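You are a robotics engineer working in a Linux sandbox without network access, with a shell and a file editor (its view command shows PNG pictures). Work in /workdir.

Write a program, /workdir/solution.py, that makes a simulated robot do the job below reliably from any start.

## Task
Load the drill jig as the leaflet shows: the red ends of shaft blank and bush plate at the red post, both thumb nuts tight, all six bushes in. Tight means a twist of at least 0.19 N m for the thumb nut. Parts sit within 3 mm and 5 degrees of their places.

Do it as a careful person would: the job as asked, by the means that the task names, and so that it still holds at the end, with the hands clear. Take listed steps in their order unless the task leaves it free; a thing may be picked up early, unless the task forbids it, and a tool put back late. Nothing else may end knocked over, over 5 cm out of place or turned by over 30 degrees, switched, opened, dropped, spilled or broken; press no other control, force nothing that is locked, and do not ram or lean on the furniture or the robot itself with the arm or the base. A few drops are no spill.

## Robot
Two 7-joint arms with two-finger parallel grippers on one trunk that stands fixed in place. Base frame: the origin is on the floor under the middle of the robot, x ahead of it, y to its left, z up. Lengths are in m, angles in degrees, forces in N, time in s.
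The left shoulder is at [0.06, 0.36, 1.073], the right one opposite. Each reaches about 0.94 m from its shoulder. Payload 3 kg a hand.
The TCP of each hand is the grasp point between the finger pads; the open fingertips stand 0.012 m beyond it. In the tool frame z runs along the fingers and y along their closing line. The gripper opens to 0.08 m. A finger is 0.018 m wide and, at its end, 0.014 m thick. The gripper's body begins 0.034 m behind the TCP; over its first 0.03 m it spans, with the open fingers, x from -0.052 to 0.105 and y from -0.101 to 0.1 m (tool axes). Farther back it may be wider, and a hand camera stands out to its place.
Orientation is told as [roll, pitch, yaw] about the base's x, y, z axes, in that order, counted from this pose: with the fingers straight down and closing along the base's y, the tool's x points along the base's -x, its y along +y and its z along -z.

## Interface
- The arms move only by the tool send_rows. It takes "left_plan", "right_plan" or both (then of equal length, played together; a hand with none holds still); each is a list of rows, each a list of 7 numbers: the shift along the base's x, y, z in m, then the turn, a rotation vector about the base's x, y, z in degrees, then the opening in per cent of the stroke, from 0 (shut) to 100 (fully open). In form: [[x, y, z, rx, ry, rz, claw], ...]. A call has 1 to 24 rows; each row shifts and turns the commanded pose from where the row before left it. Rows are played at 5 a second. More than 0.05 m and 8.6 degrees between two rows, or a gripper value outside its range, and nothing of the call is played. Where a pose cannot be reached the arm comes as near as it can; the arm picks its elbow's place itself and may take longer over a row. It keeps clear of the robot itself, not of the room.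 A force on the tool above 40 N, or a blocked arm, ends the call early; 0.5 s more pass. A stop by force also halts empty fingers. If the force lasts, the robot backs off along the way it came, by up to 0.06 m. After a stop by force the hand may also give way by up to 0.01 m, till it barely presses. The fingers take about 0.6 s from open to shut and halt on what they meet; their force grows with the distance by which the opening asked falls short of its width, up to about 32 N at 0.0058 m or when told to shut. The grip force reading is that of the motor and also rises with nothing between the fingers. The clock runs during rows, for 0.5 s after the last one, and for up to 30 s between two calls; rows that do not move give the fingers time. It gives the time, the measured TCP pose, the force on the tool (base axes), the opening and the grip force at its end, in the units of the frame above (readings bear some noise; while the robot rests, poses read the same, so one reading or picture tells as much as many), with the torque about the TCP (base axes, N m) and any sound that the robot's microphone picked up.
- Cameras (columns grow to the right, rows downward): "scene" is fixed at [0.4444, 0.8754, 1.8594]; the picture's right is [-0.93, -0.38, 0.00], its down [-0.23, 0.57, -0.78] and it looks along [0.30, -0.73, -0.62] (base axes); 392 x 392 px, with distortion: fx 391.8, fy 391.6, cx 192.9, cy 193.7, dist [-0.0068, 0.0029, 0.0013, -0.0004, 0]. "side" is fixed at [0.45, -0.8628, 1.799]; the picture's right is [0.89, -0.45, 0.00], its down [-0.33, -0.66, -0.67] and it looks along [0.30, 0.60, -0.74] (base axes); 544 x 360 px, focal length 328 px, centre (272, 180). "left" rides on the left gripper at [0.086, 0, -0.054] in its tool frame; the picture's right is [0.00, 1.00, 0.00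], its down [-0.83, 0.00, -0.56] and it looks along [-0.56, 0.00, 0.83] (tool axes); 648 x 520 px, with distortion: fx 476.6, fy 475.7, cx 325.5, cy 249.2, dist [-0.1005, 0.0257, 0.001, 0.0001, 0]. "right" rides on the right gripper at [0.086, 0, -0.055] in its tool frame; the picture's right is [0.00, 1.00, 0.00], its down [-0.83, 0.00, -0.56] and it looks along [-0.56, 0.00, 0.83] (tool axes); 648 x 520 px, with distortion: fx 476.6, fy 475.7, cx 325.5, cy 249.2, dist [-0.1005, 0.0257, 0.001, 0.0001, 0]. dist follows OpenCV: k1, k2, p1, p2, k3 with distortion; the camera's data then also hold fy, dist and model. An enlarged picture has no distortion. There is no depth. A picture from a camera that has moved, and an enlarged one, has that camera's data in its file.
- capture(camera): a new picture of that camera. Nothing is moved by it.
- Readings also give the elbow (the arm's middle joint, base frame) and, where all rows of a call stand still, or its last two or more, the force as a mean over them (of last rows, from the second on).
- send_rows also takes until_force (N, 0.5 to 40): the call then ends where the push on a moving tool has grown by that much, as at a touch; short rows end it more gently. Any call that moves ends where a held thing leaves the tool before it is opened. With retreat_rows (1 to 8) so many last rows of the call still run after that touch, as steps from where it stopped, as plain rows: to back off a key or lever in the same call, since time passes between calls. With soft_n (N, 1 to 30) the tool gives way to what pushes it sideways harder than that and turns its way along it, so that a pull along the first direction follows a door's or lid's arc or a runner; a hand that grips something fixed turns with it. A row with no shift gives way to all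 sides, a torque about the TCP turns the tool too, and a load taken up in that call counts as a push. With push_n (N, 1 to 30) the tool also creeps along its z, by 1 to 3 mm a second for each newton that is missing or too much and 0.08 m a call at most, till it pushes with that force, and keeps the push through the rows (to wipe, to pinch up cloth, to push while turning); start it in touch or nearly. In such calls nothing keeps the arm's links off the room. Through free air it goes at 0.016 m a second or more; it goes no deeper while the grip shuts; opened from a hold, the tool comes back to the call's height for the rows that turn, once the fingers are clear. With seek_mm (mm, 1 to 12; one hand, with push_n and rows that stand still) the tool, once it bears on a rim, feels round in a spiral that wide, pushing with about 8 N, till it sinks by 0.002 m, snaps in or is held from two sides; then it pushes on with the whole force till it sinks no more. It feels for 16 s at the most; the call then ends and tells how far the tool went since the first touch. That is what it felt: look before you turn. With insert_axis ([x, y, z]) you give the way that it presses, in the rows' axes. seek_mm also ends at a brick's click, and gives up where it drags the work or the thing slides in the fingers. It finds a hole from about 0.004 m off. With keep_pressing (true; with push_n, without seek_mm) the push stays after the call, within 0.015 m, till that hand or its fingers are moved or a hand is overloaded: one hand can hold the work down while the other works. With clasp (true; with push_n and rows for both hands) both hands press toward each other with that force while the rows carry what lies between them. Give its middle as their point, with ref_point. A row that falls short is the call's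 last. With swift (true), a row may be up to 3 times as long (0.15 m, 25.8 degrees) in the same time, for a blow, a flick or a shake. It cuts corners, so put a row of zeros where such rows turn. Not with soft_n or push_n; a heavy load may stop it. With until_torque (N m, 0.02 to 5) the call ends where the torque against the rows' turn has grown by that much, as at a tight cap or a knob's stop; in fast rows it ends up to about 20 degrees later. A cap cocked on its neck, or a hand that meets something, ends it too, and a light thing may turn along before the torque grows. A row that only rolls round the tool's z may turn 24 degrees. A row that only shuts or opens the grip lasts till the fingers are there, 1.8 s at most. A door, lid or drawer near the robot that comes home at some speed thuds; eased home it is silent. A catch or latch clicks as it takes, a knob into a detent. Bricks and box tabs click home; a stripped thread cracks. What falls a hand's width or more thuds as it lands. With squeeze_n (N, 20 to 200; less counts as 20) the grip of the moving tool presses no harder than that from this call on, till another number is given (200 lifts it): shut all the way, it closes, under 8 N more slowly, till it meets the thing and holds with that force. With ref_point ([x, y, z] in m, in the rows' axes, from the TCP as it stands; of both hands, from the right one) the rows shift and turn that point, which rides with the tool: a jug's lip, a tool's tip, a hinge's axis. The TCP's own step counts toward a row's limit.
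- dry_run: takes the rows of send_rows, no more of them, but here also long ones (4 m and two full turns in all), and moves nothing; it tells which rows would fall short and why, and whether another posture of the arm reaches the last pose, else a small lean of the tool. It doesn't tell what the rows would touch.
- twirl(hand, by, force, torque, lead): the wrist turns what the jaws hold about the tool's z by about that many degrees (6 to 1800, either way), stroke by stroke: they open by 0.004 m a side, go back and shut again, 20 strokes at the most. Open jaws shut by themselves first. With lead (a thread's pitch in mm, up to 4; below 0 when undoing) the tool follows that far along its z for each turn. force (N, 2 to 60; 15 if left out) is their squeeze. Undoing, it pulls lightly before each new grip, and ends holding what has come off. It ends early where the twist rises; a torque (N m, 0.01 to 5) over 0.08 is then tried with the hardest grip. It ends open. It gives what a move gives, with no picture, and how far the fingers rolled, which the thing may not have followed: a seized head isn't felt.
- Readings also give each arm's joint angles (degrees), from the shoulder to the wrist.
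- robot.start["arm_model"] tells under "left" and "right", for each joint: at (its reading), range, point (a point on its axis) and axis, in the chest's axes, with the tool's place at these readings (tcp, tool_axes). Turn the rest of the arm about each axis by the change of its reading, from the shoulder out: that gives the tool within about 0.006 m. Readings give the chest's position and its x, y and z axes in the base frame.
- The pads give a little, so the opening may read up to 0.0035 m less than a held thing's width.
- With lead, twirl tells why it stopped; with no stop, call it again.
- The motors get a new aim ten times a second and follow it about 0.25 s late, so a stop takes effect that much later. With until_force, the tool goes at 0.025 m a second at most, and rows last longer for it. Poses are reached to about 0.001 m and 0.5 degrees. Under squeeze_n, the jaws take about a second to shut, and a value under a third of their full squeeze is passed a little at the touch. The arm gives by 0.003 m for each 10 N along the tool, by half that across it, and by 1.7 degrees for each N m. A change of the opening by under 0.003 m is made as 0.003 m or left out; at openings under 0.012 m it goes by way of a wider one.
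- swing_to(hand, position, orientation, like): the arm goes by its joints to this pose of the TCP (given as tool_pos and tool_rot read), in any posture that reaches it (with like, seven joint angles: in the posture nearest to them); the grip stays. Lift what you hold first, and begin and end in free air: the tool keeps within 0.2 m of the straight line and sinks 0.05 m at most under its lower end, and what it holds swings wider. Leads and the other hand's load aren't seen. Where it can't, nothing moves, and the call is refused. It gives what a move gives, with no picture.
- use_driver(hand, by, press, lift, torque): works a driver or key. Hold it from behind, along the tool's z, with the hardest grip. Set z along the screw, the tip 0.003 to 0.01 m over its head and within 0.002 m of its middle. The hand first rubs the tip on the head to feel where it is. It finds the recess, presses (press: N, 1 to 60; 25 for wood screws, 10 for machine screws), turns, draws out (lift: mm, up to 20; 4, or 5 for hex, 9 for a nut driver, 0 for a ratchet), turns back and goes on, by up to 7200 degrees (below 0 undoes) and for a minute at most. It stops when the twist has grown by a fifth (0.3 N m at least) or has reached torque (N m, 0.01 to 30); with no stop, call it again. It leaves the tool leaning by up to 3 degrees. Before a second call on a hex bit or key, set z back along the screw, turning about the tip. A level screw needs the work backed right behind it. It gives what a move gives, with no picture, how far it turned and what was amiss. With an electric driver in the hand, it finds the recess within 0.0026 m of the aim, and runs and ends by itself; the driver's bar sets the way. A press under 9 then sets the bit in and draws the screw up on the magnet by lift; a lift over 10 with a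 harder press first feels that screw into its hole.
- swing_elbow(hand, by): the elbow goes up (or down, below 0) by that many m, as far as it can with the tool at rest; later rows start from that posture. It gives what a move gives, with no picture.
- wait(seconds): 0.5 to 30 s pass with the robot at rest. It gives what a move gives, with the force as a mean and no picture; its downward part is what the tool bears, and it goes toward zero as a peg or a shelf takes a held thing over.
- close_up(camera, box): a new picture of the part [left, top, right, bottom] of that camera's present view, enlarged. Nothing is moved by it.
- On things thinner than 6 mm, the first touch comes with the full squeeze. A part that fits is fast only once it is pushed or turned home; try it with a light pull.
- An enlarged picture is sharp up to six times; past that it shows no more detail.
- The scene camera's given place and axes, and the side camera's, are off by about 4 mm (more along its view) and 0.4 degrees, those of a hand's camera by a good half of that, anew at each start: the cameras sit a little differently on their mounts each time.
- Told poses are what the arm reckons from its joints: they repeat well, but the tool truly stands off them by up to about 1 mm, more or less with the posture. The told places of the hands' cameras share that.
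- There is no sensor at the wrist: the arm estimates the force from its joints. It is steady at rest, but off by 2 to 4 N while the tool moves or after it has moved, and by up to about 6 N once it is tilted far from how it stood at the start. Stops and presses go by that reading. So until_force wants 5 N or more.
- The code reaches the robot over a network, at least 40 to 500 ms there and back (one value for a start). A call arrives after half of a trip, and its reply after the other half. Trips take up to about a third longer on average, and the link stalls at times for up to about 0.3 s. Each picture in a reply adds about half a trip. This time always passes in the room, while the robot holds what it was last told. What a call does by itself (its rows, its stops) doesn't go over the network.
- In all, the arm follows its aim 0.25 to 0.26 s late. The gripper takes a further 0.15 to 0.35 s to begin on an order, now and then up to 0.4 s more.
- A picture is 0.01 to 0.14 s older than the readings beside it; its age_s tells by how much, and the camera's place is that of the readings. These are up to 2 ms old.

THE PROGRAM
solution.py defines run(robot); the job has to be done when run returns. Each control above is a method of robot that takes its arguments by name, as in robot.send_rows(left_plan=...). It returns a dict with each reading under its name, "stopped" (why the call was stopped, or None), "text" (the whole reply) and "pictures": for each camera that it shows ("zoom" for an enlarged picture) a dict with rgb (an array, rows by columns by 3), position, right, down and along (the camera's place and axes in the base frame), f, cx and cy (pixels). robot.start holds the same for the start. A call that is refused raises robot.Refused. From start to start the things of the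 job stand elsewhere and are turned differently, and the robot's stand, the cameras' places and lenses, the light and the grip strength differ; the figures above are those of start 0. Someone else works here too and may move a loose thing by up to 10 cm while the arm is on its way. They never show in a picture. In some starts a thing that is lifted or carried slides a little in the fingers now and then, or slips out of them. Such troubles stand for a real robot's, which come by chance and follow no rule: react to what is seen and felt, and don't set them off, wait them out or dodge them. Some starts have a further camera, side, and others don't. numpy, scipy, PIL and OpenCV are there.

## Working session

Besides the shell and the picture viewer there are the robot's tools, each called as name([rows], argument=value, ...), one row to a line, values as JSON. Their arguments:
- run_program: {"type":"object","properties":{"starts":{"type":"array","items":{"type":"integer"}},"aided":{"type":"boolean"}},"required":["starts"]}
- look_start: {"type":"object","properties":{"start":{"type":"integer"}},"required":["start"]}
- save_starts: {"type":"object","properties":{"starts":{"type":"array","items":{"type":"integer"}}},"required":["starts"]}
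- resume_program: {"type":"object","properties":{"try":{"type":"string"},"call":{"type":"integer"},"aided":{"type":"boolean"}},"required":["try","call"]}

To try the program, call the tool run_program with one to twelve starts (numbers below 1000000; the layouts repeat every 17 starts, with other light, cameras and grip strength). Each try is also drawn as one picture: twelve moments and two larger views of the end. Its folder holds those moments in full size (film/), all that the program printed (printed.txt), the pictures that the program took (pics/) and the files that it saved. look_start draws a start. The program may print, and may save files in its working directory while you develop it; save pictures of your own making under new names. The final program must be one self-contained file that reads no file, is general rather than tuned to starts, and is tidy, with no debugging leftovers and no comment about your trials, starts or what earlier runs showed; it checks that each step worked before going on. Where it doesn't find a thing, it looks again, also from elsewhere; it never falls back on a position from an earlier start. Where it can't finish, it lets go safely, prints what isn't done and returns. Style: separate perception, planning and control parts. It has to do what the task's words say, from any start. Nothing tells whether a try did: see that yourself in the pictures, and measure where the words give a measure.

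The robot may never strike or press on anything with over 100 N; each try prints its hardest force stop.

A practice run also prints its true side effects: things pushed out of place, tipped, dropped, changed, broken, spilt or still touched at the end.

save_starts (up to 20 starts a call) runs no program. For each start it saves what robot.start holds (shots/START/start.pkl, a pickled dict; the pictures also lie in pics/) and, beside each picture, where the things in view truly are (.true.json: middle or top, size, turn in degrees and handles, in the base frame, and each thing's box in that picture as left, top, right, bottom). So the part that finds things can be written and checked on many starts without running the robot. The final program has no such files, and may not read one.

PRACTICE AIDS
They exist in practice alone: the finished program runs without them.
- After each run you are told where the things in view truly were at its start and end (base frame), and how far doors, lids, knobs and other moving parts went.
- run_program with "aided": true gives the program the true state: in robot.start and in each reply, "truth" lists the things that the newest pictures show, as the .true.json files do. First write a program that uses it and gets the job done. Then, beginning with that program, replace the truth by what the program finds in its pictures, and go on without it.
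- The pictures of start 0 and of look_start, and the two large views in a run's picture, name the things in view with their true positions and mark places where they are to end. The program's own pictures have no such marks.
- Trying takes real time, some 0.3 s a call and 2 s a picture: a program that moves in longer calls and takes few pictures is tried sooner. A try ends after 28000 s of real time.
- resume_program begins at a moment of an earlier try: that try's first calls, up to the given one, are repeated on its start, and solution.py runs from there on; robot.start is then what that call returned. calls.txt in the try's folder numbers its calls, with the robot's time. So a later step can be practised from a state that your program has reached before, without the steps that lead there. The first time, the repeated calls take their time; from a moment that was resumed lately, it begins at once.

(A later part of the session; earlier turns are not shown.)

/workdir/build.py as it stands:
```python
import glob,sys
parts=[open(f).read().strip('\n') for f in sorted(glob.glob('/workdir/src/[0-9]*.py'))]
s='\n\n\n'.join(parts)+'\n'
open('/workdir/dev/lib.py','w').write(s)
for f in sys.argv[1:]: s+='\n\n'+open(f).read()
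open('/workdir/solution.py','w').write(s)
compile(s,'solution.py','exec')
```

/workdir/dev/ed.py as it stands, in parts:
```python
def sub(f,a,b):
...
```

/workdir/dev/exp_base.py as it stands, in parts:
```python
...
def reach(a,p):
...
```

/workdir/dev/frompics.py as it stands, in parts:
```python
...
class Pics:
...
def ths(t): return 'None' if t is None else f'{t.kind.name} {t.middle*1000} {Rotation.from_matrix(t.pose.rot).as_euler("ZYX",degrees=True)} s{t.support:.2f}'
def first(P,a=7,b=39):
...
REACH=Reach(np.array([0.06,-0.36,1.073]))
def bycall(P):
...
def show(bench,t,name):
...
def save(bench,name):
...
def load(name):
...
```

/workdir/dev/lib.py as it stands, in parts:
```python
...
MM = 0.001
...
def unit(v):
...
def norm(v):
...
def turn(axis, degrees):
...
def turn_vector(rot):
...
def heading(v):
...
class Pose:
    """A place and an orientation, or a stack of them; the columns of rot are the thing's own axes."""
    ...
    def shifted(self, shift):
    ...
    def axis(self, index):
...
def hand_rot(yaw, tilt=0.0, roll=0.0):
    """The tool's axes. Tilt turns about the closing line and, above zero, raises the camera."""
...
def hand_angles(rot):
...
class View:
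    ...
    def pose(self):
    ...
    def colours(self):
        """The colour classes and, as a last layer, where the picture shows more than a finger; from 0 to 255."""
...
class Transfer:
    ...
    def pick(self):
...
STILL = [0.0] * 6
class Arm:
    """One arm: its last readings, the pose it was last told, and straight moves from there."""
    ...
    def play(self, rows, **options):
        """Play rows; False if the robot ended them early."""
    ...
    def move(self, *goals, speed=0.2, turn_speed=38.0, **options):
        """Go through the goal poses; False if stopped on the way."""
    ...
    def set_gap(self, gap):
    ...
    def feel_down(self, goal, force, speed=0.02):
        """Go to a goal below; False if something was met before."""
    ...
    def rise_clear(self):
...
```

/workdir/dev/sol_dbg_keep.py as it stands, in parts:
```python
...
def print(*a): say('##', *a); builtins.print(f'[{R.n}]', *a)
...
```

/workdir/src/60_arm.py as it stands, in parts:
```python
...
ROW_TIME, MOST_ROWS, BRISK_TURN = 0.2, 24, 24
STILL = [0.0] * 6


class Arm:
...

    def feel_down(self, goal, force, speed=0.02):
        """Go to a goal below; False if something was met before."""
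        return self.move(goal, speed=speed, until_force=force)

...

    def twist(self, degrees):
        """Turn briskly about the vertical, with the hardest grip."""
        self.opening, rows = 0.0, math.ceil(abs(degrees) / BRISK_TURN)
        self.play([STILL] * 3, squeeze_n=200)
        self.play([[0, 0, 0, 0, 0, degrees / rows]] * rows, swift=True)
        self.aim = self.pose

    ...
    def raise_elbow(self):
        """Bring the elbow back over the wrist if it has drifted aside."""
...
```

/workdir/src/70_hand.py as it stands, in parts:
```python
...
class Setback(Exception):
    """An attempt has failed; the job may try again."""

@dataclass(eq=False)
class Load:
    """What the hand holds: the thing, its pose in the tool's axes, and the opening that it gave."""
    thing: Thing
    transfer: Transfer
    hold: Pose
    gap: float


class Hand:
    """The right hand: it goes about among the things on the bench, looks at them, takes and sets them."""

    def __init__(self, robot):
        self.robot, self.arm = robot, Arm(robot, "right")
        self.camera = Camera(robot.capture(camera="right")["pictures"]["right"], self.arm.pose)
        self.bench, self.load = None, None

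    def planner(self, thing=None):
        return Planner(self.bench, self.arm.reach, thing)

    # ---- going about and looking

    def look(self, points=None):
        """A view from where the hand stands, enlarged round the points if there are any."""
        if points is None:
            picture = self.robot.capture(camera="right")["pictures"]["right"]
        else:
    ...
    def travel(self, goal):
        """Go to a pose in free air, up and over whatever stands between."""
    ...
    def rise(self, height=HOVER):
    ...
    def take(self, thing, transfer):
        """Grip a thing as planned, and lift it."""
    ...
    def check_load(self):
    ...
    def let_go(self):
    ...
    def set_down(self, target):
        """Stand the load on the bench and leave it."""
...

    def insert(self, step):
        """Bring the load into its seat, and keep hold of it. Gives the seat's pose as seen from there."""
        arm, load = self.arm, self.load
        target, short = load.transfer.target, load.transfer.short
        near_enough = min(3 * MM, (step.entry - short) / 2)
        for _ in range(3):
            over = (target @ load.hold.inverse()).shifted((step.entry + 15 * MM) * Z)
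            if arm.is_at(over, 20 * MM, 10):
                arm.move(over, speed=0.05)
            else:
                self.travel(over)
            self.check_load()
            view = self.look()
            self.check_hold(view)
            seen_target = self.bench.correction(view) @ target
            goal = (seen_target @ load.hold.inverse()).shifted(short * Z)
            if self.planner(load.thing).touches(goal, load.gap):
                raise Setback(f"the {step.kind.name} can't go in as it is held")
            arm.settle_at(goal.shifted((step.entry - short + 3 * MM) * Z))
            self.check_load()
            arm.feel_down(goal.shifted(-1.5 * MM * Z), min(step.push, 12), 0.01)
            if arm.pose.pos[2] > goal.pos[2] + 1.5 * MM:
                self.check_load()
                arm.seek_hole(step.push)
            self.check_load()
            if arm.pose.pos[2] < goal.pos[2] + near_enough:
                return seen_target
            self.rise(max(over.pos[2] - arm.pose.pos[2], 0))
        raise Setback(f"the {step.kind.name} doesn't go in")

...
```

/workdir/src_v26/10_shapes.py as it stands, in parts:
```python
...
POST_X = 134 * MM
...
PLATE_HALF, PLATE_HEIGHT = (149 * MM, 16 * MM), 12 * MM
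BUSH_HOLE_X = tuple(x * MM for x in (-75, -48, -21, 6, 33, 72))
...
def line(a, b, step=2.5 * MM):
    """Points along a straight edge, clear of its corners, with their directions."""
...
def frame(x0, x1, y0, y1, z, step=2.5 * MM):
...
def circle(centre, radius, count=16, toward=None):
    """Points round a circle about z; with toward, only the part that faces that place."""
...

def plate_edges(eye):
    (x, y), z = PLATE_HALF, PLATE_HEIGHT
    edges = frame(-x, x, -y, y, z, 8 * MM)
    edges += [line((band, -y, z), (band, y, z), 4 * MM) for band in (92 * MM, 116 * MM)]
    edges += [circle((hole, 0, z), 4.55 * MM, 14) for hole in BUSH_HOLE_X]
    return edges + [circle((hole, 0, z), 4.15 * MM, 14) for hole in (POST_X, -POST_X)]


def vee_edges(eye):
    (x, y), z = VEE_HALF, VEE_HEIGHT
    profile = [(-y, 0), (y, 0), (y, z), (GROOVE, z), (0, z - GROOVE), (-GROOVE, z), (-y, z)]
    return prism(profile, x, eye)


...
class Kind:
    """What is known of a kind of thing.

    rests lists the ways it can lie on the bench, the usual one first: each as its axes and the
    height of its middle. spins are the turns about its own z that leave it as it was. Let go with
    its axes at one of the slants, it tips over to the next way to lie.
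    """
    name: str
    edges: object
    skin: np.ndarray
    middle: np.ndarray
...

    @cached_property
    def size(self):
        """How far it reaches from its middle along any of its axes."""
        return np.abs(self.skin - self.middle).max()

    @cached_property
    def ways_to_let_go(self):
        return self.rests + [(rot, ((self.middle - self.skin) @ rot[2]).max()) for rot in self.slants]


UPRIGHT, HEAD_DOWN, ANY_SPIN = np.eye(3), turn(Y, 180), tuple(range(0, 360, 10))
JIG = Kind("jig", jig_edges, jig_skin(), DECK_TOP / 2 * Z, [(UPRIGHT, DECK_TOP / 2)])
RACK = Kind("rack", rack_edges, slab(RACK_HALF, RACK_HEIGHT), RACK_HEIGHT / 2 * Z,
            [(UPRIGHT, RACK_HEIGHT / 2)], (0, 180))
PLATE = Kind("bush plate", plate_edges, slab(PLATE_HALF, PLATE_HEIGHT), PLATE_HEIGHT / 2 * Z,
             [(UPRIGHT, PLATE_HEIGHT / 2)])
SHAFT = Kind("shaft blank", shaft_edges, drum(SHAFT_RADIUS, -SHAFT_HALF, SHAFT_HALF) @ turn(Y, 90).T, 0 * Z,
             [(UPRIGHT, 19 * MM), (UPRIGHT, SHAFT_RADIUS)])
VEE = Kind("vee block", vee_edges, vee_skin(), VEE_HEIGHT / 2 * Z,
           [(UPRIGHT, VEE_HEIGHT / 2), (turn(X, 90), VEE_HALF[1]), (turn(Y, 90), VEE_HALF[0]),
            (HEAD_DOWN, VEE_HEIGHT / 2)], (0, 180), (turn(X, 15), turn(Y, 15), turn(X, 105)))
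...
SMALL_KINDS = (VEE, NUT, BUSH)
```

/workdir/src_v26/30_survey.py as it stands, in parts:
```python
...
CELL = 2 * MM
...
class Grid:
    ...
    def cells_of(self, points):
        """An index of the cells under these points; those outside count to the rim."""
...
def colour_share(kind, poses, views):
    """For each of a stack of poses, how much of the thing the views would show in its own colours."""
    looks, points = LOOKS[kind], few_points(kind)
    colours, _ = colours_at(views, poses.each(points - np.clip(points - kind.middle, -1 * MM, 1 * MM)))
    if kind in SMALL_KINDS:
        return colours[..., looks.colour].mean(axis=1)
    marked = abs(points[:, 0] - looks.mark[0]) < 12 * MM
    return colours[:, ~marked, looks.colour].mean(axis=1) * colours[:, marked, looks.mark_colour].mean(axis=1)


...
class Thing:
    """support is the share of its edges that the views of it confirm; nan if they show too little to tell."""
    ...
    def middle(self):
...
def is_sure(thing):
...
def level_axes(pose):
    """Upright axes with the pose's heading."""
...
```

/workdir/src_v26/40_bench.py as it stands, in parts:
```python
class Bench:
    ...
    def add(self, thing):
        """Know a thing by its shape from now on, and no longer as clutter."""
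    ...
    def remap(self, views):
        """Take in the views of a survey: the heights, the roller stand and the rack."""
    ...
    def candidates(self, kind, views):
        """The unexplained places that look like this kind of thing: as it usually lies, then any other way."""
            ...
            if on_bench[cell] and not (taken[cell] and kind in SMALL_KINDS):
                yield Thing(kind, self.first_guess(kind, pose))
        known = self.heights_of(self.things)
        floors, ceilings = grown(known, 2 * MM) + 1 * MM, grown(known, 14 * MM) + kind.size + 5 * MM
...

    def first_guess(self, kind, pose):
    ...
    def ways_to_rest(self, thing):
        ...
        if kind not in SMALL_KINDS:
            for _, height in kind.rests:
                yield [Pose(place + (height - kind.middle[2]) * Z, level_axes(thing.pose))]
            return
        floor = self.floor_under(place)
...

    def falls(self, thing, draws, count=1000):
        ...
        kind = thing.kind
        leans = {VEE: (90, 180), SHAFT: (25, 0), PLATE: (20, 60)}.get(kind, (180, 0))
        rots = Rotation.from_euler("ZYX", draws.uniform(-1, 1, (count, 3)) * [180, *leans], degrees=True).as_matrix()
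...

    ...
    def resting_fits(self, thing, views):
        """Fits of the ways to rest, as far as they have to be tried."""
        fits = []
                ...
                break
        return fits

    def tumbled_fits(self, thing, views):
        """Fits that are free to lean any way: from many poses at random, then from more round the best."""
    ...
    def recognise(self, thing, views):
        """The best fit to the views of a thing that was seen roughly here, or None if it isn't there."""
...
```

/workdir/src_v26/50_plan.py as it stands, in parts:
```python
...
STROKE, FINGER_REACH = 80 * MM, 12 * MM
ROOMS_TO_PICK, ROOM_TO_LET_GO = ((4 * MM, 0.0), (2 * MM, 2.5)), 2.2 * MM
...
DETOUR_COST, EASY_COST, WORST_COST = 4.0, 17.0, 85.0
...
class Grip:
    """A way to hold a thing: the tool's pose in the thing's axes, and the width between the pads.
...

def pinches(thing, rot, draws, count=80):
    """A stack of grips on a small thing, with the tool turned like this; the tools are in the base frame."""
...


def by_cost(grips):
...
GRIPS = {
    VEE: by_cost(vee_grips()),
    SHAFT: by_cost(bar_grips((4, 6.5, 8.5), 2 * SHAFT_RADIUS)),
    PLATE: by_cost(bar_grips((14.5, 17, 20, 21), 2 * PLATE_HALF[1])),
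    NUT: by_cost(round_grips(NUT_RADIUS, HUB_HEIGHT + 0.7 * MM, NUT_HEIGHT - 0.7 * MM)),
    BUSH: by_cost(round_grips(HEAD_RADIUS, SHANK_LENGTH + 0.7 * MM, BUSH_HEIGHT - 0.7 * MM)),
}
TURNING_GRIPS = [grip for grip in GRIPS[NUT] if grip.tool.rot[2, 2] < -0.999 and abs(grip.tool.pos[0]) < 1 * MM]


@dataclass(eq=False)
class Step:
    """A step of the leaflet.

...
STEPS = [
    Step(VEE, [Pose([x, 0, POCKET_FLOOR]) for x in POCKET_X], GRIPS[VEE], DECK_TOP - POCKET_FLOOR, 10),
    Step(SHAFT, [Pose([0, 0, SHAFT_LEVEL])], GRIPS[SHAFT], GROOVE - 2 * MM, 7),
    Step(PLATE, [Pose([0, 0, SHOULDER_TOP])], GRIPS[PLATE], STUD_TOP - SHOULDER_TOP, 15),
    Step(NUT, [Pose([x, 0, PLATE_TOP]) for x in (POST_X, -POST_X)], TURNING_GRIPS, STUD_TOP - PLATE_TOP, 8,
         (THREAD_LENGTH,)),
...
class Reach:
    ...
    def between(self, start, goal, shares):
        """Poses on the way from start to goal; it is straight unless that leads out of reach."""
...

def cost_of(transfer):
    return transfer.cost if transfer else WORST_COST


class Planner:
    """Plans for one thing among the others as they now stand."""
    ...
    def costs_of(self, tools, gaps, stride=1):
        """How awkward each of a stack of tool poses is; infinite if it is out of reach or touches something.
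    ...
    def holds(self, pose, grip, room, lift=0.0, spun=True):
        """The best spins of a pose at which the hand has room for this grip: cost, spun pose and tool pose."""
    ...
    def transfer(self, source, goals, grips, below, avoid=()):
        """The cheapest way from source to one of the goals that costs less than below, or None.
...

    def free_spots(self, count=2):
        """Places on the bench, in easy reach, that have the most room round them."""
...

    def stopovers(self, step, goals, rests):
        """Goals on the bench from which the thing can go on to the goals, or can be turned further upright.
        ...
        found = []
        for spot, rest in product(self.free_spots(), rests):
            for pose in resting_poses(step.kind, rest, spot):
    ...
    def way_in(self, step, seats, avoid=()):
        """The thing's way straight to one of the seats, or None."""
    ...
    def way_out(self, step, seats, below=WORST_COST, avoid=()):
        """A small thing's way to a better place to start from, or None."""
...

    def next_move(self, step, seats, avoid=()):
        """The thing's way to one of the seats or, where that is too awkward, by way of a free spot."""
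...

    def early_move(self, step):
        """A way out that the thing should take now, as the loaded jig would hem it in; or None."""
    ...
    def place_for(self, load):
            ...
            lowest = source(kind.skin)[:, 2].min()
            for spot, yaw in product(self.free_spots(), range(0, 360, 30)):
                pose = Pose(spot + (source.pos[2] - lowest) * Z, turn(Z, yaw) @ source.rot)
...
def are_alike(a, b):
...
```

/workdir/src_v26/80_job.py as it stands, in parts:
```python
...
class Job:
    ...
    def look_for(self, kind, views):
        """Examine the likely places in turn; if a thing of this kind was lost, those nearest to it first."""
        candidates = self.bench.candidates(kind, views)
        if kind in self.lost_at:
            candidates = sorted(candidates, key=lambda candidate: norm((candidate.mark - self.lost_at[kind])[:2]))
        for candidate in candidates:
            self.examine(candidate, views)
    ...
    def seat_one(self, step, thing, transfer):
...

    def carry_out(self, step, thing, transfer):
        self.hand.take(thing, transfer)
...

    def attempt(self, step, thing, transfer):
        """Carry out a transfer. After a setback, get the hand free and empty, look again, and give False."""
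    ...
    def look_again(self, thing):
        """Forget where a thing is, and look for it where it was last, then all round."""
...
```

```bash
cd /workdir && cat > dev/x1.py <<'EOF'
np.set_printoptions(precision=1,suppress=True)
def run(robot):
    arm=Arm(robot,'right'); arm.rise_clear(); 
    def T(cam='right'):
        d=robot.capture(camera=cam); return [(np.array(t['centre'])*1000,t['yaw'],t['tilt']) for t in d.get('truth',[]) if t['name']=='bush plate']
    arm.opening=0.042
    arm.move(Pose([0.55,-0.292,0.95],hand_rot(90))); t=T(); print(t)
    c=t[0][0]/1000; u=turn(Z,t[0][1])@X; u=u if u[1]<0 else -u; yaw=heading(u)+180
    L=0.149+0.135
    def tool(foot,way,ang,tilt,lift=0):
        rot=hand_rot(yaw,tilt); a=math.radians(ang)
        p=foot+L*(math.cos(a)*way+math.sin(a)*Z)+(0.007*math.cos(a)+lift)*Z
        return Pose(p-rot@[0,0,0.0025],rot)
    foot=np.array([*(c+0.149*u)[:2],0.8])
    rot=hand_rot(yaw,42); pick=Pose(foot-L*u+0.0165*Z-0.005*u,rot)
    arm.move(pick.shifted(0.08*Z)); arm.move(pick.shifted(0.02*Z)); print(arm.feel_down(pick,8.0),arm.pose.pos*1000); arm.set_gap(0.0); print('gap',arm.gap,arm.grip_force)
    arm.play([STILL]*3,squeeze_n=20); print('gap',arm.gap,arm.grip_force,T())
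    def go(poses):
        rows=[];at=arm.aim
        for p in poses: rows.append([*(p.pos-at.pos),*turn_vector(p.rot@at.rot.T)]); at=p
        ok=arm.play(rows+[STILL]); arm.aim=poses[-1]; print(ok,arm.pose.pos*1000,hand_angles(arm.pose.rot),'gap %.1f'%(arm.gap*1000),T())
    off=pick.pos-tool(foot,-u,0,42).pos
    for a0 in (0,30,60):
        go([tool(foot,-u,a,42-a/90*22).shifted(off) for a in np.arange(a0+2.5,a0+31,2.5)])
    arm.move(arm.aim.shifted(0.03*Z)); print(T(),T('scene'))
    top=arm.aim; pad=top([0,0,0.007])
    for tilt in (10,0,-10,-20):
        r=hand_rot(yaw,tilt); arm.move(Pose(pad-r@[0,0,0.007],r)); print(tilt,T())
    foot2=foot-u*(0.298-0.045)
    arm.move(tool(foot2,u,90,-20,0.04),speed=0.1); print(T())
    arm.move(tool(foot2,u,90,-20,0.008),speed=0.05); print(T())
    for a0 in (90,60,30):
        go([tool(foot2,u,a,-20*a/90,0.012*(1-a/90)) for a in np.arange(a0-2.5,max(a0-31,1),-2.5)])
    print(arm.feel_down(arm.aim.shifted(-0.025*Z),6.0,0.012),arm.pose.pos*1000)
    arm.play([STILL]*3,squeeze_n=200); arm.set_gap(0.038); arm.move(arm.aim.shifted(0.1*Z)); print(T(), 'meant',(foot2+0.149*u)*1000)
EOF
python3 build.py dev/x1.py
```

```text
(no output)
```

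resume_program(try="035_start73", call=218, aided=true)

```text
start 73: the program ran to its end; ended at 617 s after 41 calls; force stops 0; side effects: none; picture: runs/038_start73/film.png
truly, at the start (base frame, m): vee block middle [0.565, -0.524, 0.815], turned 77.0 degrees; vee block middle [0.492, -0.547, 0.815], turned 76.0 degrees; shaft blank middle [0.474, -0.28, 0.819], turned 90.0 degrees; bush plate middle [0.531, -0.3, 0.806], turned -92.0 degrees; drill bush middle [0.467, -0.043, 0.81], turned 22.0 degrees; drill bush middle [0.486, -0.003, 0.81], turned 150.0 degrees; drill bush middle [0.669, 0.04, 0.81], turned 143.0 degrees; drill bush middle [0.689, -0.072, 0.81], turned -145.0 degrees; drill bush middle [0.628, 0.022, 0.81], turned -51.0 degrees; drill bush middle [0.688, -0.211, 0.81], turned -61.0 degrees; thumb nut middle [0.489, -0.116, 0.807], turned 158.0 degrees; thumb nut middle [0.445, -0.493, 0.807], turned 20.0 degrees; green plug middle [0.463, 0.071, 0.806], turned -180.0 degrees; red plug middle [0.494, 0.076, 0.806], turned 0.0 degrees; blue plug middle [0.521, 0.071, 0.806], turned -180.0 degrees; yellow plug middle [0.55, 0.076, 0.806], turned -180.0 degrees
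truly, at the end (base frame, m): vee block middle [0.622, -0.334, 0.825], turned 90.0 degrees; vee block middle [0.622, -0.218, 0.825], turned 90.0 degrees; shaft blank middle [0.622, -0.28, 0.838], turned -90.0 degrees; bush plate middle [0.544, -0.312, 0.806], turned 87.0 degrees; drill bush middle [0.467, -0.043, 0.81], turned 22.0 degrees; drill bush middle [0.486, -0.003, 0.81], turned 150.0 degrees; drill bush middle [0.669, 0.04, 0.81], turned 143.0 degrees; drill bush middle [0.689, -0.072, 0.81], turned -145.0 degrees; drill bush middle [0.628, 0.022, 0.81], turned -51.0 degrees; drill bush middle [0.688, -0.211, 0.81], turned -61.0 degrees; thumb nut middle [0.489, -0.116, 0.807], turned 158.0 degrees; thumb nut middle [0.445, -0.493, 0.807], turned 20.0 degrees; power key of the roller stand middle [0.742, -0.46, 0.821], slid to -0.0 (shut 0.0, open 0.002); idle roller middle [0.772, -0.46, 0.85], turned to 0.0 degrees (shut 0.0, open 360.0); driven roller middle [0.798, -0.46, 0.85], turned to 0.0 degrees (shut 0.0, open 360.0); reject crate middle [0.82, -0.14, 0.837], turned -90.0 degrees
truly, parts that move: power key of the roller stand slides from 0 (shut) to 2 (open) mm: -0 at the start, -0 to -0 on the way, -0 at the end; idle roller turns from 0 (shut) to 360 (open) degrees: 0 at the start, 0 to 0 on the way, 0 at the end; driven roller turns from 0 (shut) to 360 (open) degrees: 0 at the start, 0 to 0 on the way, 0 at the end
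[(array([ 544., -285.,  806.]), -93.0, 0)]
True [ 551.4 -145.7  816.7]
gap 0.032 36.0
gap 0.032 21.3 [(array([ 544., -285.,  806.]), -93.0, 0)]
True [ 549.4 -182.9  957.8] [87.4 34.8  0.3] gap 32.0 [(array([ 544., -302.,  878.]), -93.0, 29)]
True [ 544.5 -287.1 1059.7] [86.8 27.5 -0.1] gap 32.0 [(array([ 541., -355.,  930.]), -93.0, 58)]
True [ 537.1 -429.9 1097.6] [87.1 20.   0. ] gap 32.0 [(array([ 537., -427.,  949.]), -92.0, 87)]
[(array([ 537., -427.,  976.]), -93.0, 87)] [(array([ 537., -427.,  976.]), -89.0, 87)]
10 [(array([ 538., -403.,  979.]), 87.0, 97)]
0 [(array([ 539., -393.,  982.]), 87.0, 101)]
-10 [(array([ 539., -401.,  981.]), 86.0, 98)]
-20 [(array([ 539., -397.,  983.]), 87.0, 100)]
[(array([ 552., -147.,  985.]), 87.0, 99)]
[(array([ 551., -147.,  953.]), 87.0, 99)]
True [ 542.4 -323.5 1056.1] [ 87.1 -13.7   0. ] gap 32.0 [(array([ 547., -240.,  932.]), 87.0, 120)]
True [ 536.7 -428.   959. ] [87.1 -7.2 -0.1] gap 32.0 [(array([ 544., -295.,  884.]), 87.0, 148)]
True [ 535.2 -465.2  833.5] [87.1 -0.9  0.1] gap 32.0 [(array([ 544., -312.,  820.]), 87.0, 175)]
False [ 535.4 -465.5  811.8]
[(array([ 544., -312.,  806.]), 87.0, 180)] meant [ 541.6 -329.9  800. ]
```

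```bash
cd /workdir/dev && cat > e1.py <<'EOF'
from ed import sub, between
between('10_shapes.py', 'def plate_edges(eye):', 'def vee_edges', '''def plate_edges(eye):
    (x, y), from_above = PLATE_HALF, eye[2] > PLATE_HEIGHT / 2
    z = PLATE_HEIGHT * from_above
    edges = frame(-x, x, -y, y, z, 8 * MM)
    edges += [line((band, -y, z), (band, y, z), 4 * MM) for band in (92 * MM, 116 * MM) if from_above]
    edges += [circle((hole, 0, z), 4.55 * MM, 14) for hole in BUSH_HOLE_X]
    return edges + [circle((hole, 0, z), 4.15 * MM, 14) for hole in (POST_X, -POST_X)]


''')
sub('10_shapes.py', '''             [(UPRIGHT, PLATE_HEIGHT / 2)])
''', '''             [(UPRIGHT, PLATE_HEIGHT / 2), (turn(X, 180), PLATE_HEIGHT / 2),
              (turn(X, 90), PLATE_HALF[1]), (turn(X, -90), PLATE_HALF[1])])
''')
sub('30_survey.py', '''    marked = abs(points[:, 0] - looks.mark[0]) < 12 * MM
    return colours[:, ~marked, looks.colour].mean(axis=1) * colours[:, marked, looks.mark_colour].mean(axis=1)
''', '''    marked, up = abs(points[:, 0] - looks.mark[0]) < 12 * MM, poses.rot[:, 2, 2]
    body, mark = colours[:, ~marked].mean(axis=1), colours[:, marked].mean(axis=1)
    shown = mark[:, looks.mark_colour] * (up > -0.5) + mark[:, looks.colour] * (up < 0.5)
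    return body[:, looks.colour] * shown
''')
sub('30_survey.py', '''    """For each of a stack of poses, how much of the thing the views would show in its own colours."""
''', '''    """For each of a stack of poses, how much of the thing the views would show in its own colours.

    A long thing also has to show its red mark, unless that is on the underside.
    """
''')
sub('40_bench.py', '''                yield Thing(kind, self.first_guess(kind, pose))
''', '''                guess = Thing(kind, self.first_guess(kind, pose))
                fits = [] if kind in SMALL_KINDS else self.resting_fits(guess, views)
                yield next(filter(is_sure, fits), guess)
''')
sub('40_bench.py', '''            for _, height in kind.rests:
                yield [Pose(place + (height - kind.middle[2]) * Z, level_axes(thing.pose))]
''', '''            for rot, height in kind.rests:
                rots = [turn(Z, yaw) @ level_axes(thing.pose) @ rot for yaw in ((0,) if rot is UPRIGHT else (0, 180))]
                yield [Pose(place + height * Z - rot @ kind.middle, rot) for rot in rots]
''')
sub('40_bench.py', 'PLATE: (20, 60)}', 'PLATE: (20, 180)}')
sub('40_bench.py', '''        return fits

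    def tumbled_fits''', '''        return sorted(fits, key=support_of, reverse=True)

    def tumbled_fits''')
sub('40_bench.py', '"""Fits of the ways to rest, as far as they have to be tried."""', '"""Fits of the ways to rest, as far as they have to be tried; the best first."""')
sub('80_job.py', '''            candidates = sorted(candidates, key=lambda candidate: norm((candidate.mark - self.lost_at[kind])[:2]))
''', '''            candidates = sorted(candidates, key=lambda it: (not is_sure(it), norm((it.mark - self.lost_at[kind])[:2])))
''')
sub('80_job.py', '''if a thing of this kind was lost, those nearest to it first."""''', '''if a thing was lost, the sure ones and those nearest to it first."""''')

sub('50_plan.py', '''def pinches(thing''', '''def end_grips(yaw, tilts):
    """Grips at the plate's ends; at yaw 0 the plate lies on the camera's side."""
    for end, (index, tilt) in product((0, 180), enumerate(tilts)):
        tool = Pose(0 * Z, turn(Z, end)) @ Pose([130 * MM, 0, 17 * MM], hand_rot(yaw, tilt))
        yield Grip(tool, 2 * PLATE_HALF[1], index)


def face_down(grips):
    """The same grips for a plate that lies upside down."""
    return [Grip(FACE_DOWN @ grip.tool, grip.width, grip.cost) for grip in grips]


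def pinches(thing''')
sub('50_plan.py', '''abs(grip.tool.pos[0]) < 1 * MM]
''', '''abs(grip.tool.pos[0]) < 1 * MM]
FACE_DOWN = Pose(PLATE_HEIGHT * Z, turn(X, 180))
RAISING_GRIPS, LAYING_GRIPS = face_down(end_grips(0, (30, 45, 20))), list(end_grips(180, (-8, 0)))
# A plate that hangs by its end is carried this high, and leans so that its foot meets the bench at this angle.
HANGING_HEIGHT, HANGING_ANGLE = 80 * MM, 78
''')
sub('50_plan.py', '''def cost_of(transfer):''', '''@dataclass(eq=False)
class Turnover(Transfer):
    """A plate's way end over end, swivelling between the pads; it is let go with the tool at last."""
    last: Pose

    @property
    def path(self):
        up, down = swing(self.pick, self.source, 90), swing(self.last, self.target, HANGING_ANGLE)
        return up[1:] + [up[-1].shifted(HANGING_HEIGHT * Z), down[-1].shifted(HANGING_HEIGHT * Z)] + down[:0:-1]


def swing(tool, plate, degrees):
    """Tool poses that raise a lying plate by the end that the tool holds, about its other end."""
    inward = (plate(PLATE.middle) - tool.pos) * [1, 1, 0]
    return [tool.shifted((norm(inward) + PLATE_HALF[0]) * ((1 - math.cos(angle)) * unit(inward) + math.sin(angle) * Z))
            for angle in np.radians(np.linspace(0, degrees, 10))]


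@dataclass(eq=False)
class Slide:
    """A plate's way out of a tight place: the shut fingers press on it at pick, and draw it along way."""
    pick: Pose
    way: np.ndarray


def cost_of(transfer):''')
between('50_plan.py', '    def free_spots(self', '    def stopovers(', '''    @cached_property
    def room(self):
        """For each cell of the bench, how far it is to the next thing."""
        return ndimage.distance_transform_edt((self.tops[..., -1] < self.bench.z + 3 * MM) & self.bench.area) * CELL

    def free_spots(self, room, count=2, apart=0.06):
        """Places on the bench, in easy reach, that have the most room."""
        bench, spots = self.bench, []
        away = np.linalg.norm(bench.grid.places - self.thing.middle[:2], axis=2)
        stretch = np.linalg.norm(bench.grid.places - self.reach.shoulder[:2], axis=2)
        merit = np.minimum(room, 0.06) - 0.04 * away - 0.15 * np.maximum(stretch - 0.58, 0)
        while len(spots) < count:
            place = bench.grid.places[np.unravel_index(merit.argmax(), merit.shape)]
            merit[np.linalg.norm(bench.grid.places - place, axis=2) < apart] = -1
            spots.append(np.array([*place, bench.z]))
        return spots

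''')
sub('50_plan.py', 'product(self.free_spots(), rests)', 'product(self.free_spots(self.room), rests)')
sub('50_plan.py', 'product(self.free_spots(), range(0, 360, 30))', 'product(self.free_spots(self.room), range(0, 360, 30))')
between('50_plan.py', '    def next_move(self', '    def early_move', '''    def room_along(self, axis, middles):
        """How far it is to the next thing from each point of a plate's middle line."""
        points = middles[..., None, :2] + np.linspace(-PLATE_HALF[0], PLATE_HALF[0], 40)[:, None] * axis[:2]
        return self.room[self.bench.grid.cells_of(points.astype(np.float32))]

    @cached_property
    def lanes(self):
        """Poses in which the plate could lie clear of everything, the way the jig does; each with a cost."""
        rot = self.bench.jig.pose.rot
        room = np.array([self.room_along(rot[:, 0], row).min(axis=-1) for row in self.bench.grid.places])
        rooms = [(room[self.bench.grid.cells_of(spot)], spot) for spot in self.free_spots(room, 30, 15 * MM)]
        return [(max(40 - room / MM, 0) / 2, Pose(spot, rot)) for room, spot in rooms if room > PLATE_HALF[1] + 4 * MM]

    def turnover(self, source):
        """The way to turn over a plate that lies face down here, or None."""
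        room = ROOMS_TO_PICK[0][0]
        picks = [(grip.cost + cost, grip)
                 for grip in RAISING_GRIPS for cost, *_ in self.holds(source, grip, room)]
        places = [(lane_cost + grip.cost + cost, lane, tool) for lane_cost, lane in self.lanes
                  for grip in LAYING_GRIPS for cost, _, tool in self.holds(lane, grip, room)]
        ways = [Turnover(grip, source, lane, None, room, 0.0, pick_cost + place_cost, tool)
                for (pick_cost, grip), (place_cost, lane, tool) in product(picks, places)]
        return next((way for way in by_cost(ways) if max(map(self.reach.cost, way.path)) < math.inf), None)

    def way_face_up(self, avoid):
        """The first move for a plate that is face down: the turnover, or the way to a lane that allows one."""
        plate = self.thing
        if plate.pose.rot[2, 2] < -0.98 and plate.middle[2] < self.bench.z + PLATE_HEIGHT:
            turnover = self.turnover(plate.pose)
            if turnover and not any(are_alike(turnover.pick, other) for other in avoid):
                return turnover
        turnovers = [(cost, self.turnover(lane @ FACE_DOWN @ Pose(0 * Z, turn(Z, yaw))))
                     for cost, lane in self.lanes[:8] for yaw in (0, 180)]
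        goals = [(cost + way.cost / 2, way.source, 0.0, None) for cost, way in turnovers if way]
        return self.transfer(plate.pose, goals, face_down(GRIPS[PLATE]), WORST_COST, avoid)

    def slide(self):
        """The way to slide the plate toward the side where it has more room, or None."""
        plate, axes = self.thing, level_axes(self.thing.pose)
        way = max((axes[:, 1], -axes[:, 1]),
                  key=lambda way: self.room_along(axes[:, 0], plate.middle + 20 * MM * way).clip(0, 40 * MM).mean())
        points, picks = plate.pose(PLATE.skin), []
        for along, yaw in product((0, 25, -25, 50, -50), (90, -90)):
            spot = plate.middle + along * MM * axes[:, 0]
            spot[2] = points[np.linalg.norm((points - spot)[:, :2], axis=1) < 16 * MM, 2].max() + FINGER_REACH
            picks.append((abs(along) / 10, Pose(spot, axes @ hand_rot(yaw))))
        cost, pick = min(((cost + self.costs_of(pick[None], [2 * MM])[0], pick) for cost, pick in picks),
                         key=lambda pair: pair[0])
        return Slide(pick, way) if cost < WORST_COST else None

    def next_move(self, step, seats, avoid=()):
        """The thing's way to one of the seats or, where that is too awkward, to a better start."""
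        direct = self.way_in(step, seats, avoid)
        if step.kind is PLATE and not direct:
            return self.thing.pose.rot[2, 2] < -0.5 and self.way_face_up(avoid) or self.slide()
        if step.kind not in SMALL_KINDS or cost_of(direct) < EASY_COST:
            return direct
        return self.way_out(step, seats, cost_of(direct) - DETOUR_COST * bool(direct), avoid) or direct

''')
sub('60_arm.py', '''    def feel_down(self''', '''    def limit_squeeze(self, newtons):
        self.play([STILL] * 3, squeeze_n=newtons)

    def feel_down(self''')
sub('60_arm.py', '''    def twist(self, degrees):''', '''    def wipe(self, shift, push):
        """Go slowly sideways, pressing down all the while."""
        self.play([STILL] * 5 + [[*(shift / 16), 0, 0, 0]] * 16 + [STILL] * 2, push_n=push)
        self.aim = self.pose

    def twist(self, degrees):''')
sub('60_arm.py', '''        self.play([STILL] * 3, squeeze_n=200)
''', '''        self.limit_squeeze(FULL_SQUEEZE)
''')
sub('60_arm.py', '''STILL = [0.0] * 6
''', '''LIGHT_SQUEEZE, FULL_SQUEEZE = 20, 200
STILL = [0.0] * 6
''')
sub('70_hand.py', '''    def insert(self, step):''', '''    def turn_over(self, turnover):
        """Raise the held plate till it hangs from a light grip, and lay it down on its other face."""
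        arm, plate = self.arm, self.load.thing
        arm.limit_squeeze(LIGHT_SQUEEZE)
        try:
            for pose in turnover.path:
                arm.move(pose, speed=0.08)
                self.check_load()
            arm.feel_down(turnover.last.shifted(-5 * MM * Z), 6.0, 0.012)
        finally:
            arm.limit_squeeze(FULL_SQUEEZE)
        self.let_go()
        plate.pose = turnover.target
        self.rise()

    def slide(self, slide):
        """Draw the plate aside with the fingertips."""
        arm = self.arm
        arm.opening = 0.0
        self.travel(slide.pick.shifted(20 * MM * Z))
        if arm.feel_down(slide.pick.shifted(-6 * MM * Z), 6.0):
            raise Setback("the fingertips didn't meet the bush plate")
        arm.wipe(32 * MM * slide.way, 12)
        self.rise()

    def insert(self, step):''')
between('80_job.py', '    def carry_out(self', '    def attempt(', '''    def move_aside(self, thing, move):
        hand = self.hand
        if isinstance(move, Slide):
            hand.slide(move)
        else:
            hand.take(thing, move)
            hand.turn_over(move) if isinstance(move, Turnover) else hand.set_down(move.target)
        self.look_again(thing)

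    def carry_out(self, step, thing, move):
        if move.seat is None:
            self.move_aside(thing, move)
        else:
            self.hand.take(thing, move)
            self.seat_one(step, thing, move)
        self.hand.arm.raise_elbow()

''')
sub('50_plan.py', '''    pick: Pose
    way: np.ndarray
''', '''    pick: Pose
    way: np.ndarray
    seat = None
''')
sub('80_job.py', '''            hand.take(thing, move)
            hand.turn_over(move) if isinstance(move, Turnover) else hand.set_down(move.target)
''', '''            hand.take(thing, move)
            if isinstance(move, Turnover):
                hand.turn_over(move)
            else:
                hand.set_down(move.target)
''')
EOF
python3 e1.py && cd .. && python3 build.py && python3 dev/lint.py; cd dev; cat > t71.py <<'EOF'
from frompics import *
S=sys.argv[1]; P=bycall(Pics('/workdir/runs/035_start'+S)); a,b=int(sys.argv[2]),int(sys.argv[3])
bench=first(P,6,39); seat(bench,(VEE,SHAFT)); bench.things=[t for t in bench.things if t.kind is not PLATE]
views=P.views(a,b); print(len(views)); t0=time.time(); bench.remap(views); print('remap %.0f'%(time.time()-t0))
cs=list(bench.candidates(PLATE,views)); print([ths(c) for c in cs[:6]],'%.0f'%(time.time()-t0))
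t=bench.recognise([c for c in cs if is_sure(c)][0],views); print(ths(t))
import cProfile,pstats
pr=cProfile.Profile(); pr.enable()
for c in [c for c in cs if not is_sure(c)][:8:3]:
    t0=time.time(); r=bench.recognise(c,views); print(c.mark*1000,ths(r),'%.0f'%(time.time()-t0))
pr.disable(); pstats.Stats(pr).sort_stats('cumtime').print_stats(10)
bench.add(t); pl=Planner(bench,REACH,t); t0=time.time(); tr=pl.next_move(STEPS[2],STEPS[2].seats); print(tr,'%.0fs'%(time.time()-t0))
show(bench,t,'/tmp/h%s.png'%S); save(bench,'b%s.pkl'%S)
EOF
(timeout 400 python3 t71.py 71 213 242 > /tmp/o71 2>&1 &  timeout 400 python3 t71.py 73 213 241 > /tmp/o73 2>&1; wait); cat /tmp/o71 /tmp/o73 | cut -c1-600
```

```text
undefined []
unused []
long []
shaft blank [ 523.  -281.1  819.5] [90.  0.  0.] s0.55 28s
bush plate [ 575.9 -278.8  806.4] [-87.8   0.    0. ] s0.95 0s
13
remap 4
['bush plate [790.9  62.8 806.5] [-90.   0.   0.] snan', 'bush plate [ 591.3 -282.1  806.3] [-87.3   0.  180. ] s0.93', 'bush plate [ 596.9 -395.2  806.5] [-87.   0.   0.] snan', 'bush plate [ 752.9 -175.2  806.5] [-67.5   0.    0. ] snan', 'bush plate [692.9   6.8 806.5] [-9.  0.  0.] snan', 'bush plate [ 586.9 -171.2  806.5] [93.  0.  0.] snan'] 16
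bush plate [ 591.3 -282.1  806.3] [ -87.3    0.  -180. ] s0.93
[790.9 -41.2 806.5] None 18
[795.7  -9.5 806.5] None 19
[ 828.9 -333.2  868.5] None 19
         35247017 function calls (35247008 primitive calls) in 55.423 seconds

   Ordered by: cumulative time
   List reduced from 251 to 10 due to restriction <10>

   ncalls  tottime  percall  cumtime  percall filename:lineno(function)
        3    0.000    0.000   55.422   18.474 /workdir/dev/lib.py:1027(recognise)
        3    0.016    0.005   51.645   17.215 /workdir/dev/lib.py:1015(tumbled_fits)
       24    0.002    0.000   50.060    2.086 /workdir/dev/lib.py:999(fits_of)
      261    0.003    0.000   49.602    0.190 /workdir/dev/lib.py:815(fit_thing)
      261    1.001    0.004   49.583    0.190 /workdir/dev/lib.py:549(fit_bodies)
    23582    0.508    0.000   34.846    0.001 /workdir/dev/lib.py:534(edges_in)
    23582    0.268    0.000   15.623    0.001 /workdir/dev/lib.py:202(plate_edges)
    13774    2.520    0.000   11.556    0.001 /workdir/dev/lib.py:483(match_edges)
   188656    1.991    0.000   10.905    0.000 /workdir/dev/lib.py:147(circle)
    23530    4.823    0.000    9.755    0.000 /workdir/dev/lib.py:919(hidden)


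Transfer(grip=Grip(tool=<lib.Pose object at 0x7f9623320530>, width=0.032, cost=1.0, sweep=0.0, firm=True), source=<lib.Pose object at 0x7f96233dbcb0>, target=<lib.Pose object at 0x7f96233d8a10>, seat=None, room=0.004, short=0.0, cost=np.float64(1.7576028349849988)) 0s
shaft blank [ 472.9 -280.9  818.5] [89.9  0.   0. ] s0.55 28s
bush plate [ 530.1 -301.1  804.8] [-92.3   0.    0. ] s0.93 0s
13
remap 4
['bush plate [ 561.1 -292.6  804.7] [-92.8   0.    0. ] s0.91', 'bush plate [762.8  77.2 804.8] [-102.    0.    0.] snan', 'bush plate [ 552.8 -500.8  804.8] [88.5  0.   0. ] snan', 'bush plate [658.8 -86.8 804.8] [39.  0.  0.] snan', 'bush plate [650.8  25.2 804.8] [-19.5   0.    0. ] snan', 'bush plate [ 704.8 -362.8  804.8] [69.  0.  0.] snan'] 16
bush plate [ 561.1 -292.6  804.7] [-92.8   0.    0. ] s0.92
[741.2 -24.5 804.8] None 17
[748.8  -9.5 804.8] bush plate [783.5  96.4 835.2] [-101.6   -6.8  -30.6] s0.49 24
[ 546.8 -398.8  809.8] bush plate [ 561.1 -292.6  804.7] [-92.8   0.    0. ] s0.91 35
         48964383 function calls (48964362 primitive calls) in 75.516 seconds

   Ordered by: cumulative time
   List reduced from 262 to 10 due to restriction <10>

   ncalls  tottime  percall  cumtime  percall filename:lineno(function)
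        3    0.000    0.000   75.514   25.171 /workdir/dev/lib.py:1027(recognise)
        3    0.015    0.005   70.827   23.609 /workdir/dev/lib.py:1015(tumbled_fits)
       31    0.004    0.000   70.560    2.276 /workdir/dev/lib.py:999(fits_of)
      374    0.004    0.000   66.040    0.177 /workdir/dev/lib.py:815(fit_thing)
      374    1.403    0.004   66.012    0.177 /workdir/dev/lib.py:549(fit_bodies)
    32760    0.733    0.000   48.625    0.001 /workdir/dev/lib.py:534(edges_in)
    32760    0.383    0.000   22.002    0.001 /workdir/dev/lib.py:202(plate_edges)
    19173    3.422    0.000   15.737    0.001 /workdir/dev/lib.py:483(match_edges)
   262080    2.746    0.000   15.250    0.000 /workdir/dev/lib.py:147(circle)
    31616    6.545    0.000   13.267    0.000 /workdir/dev/lib.py:919(hidden)


Slide(pick=<lib.Pose object at 0x7f7bb3a1eb70>, way=array([-1.,  0., -0.])) 0s
```

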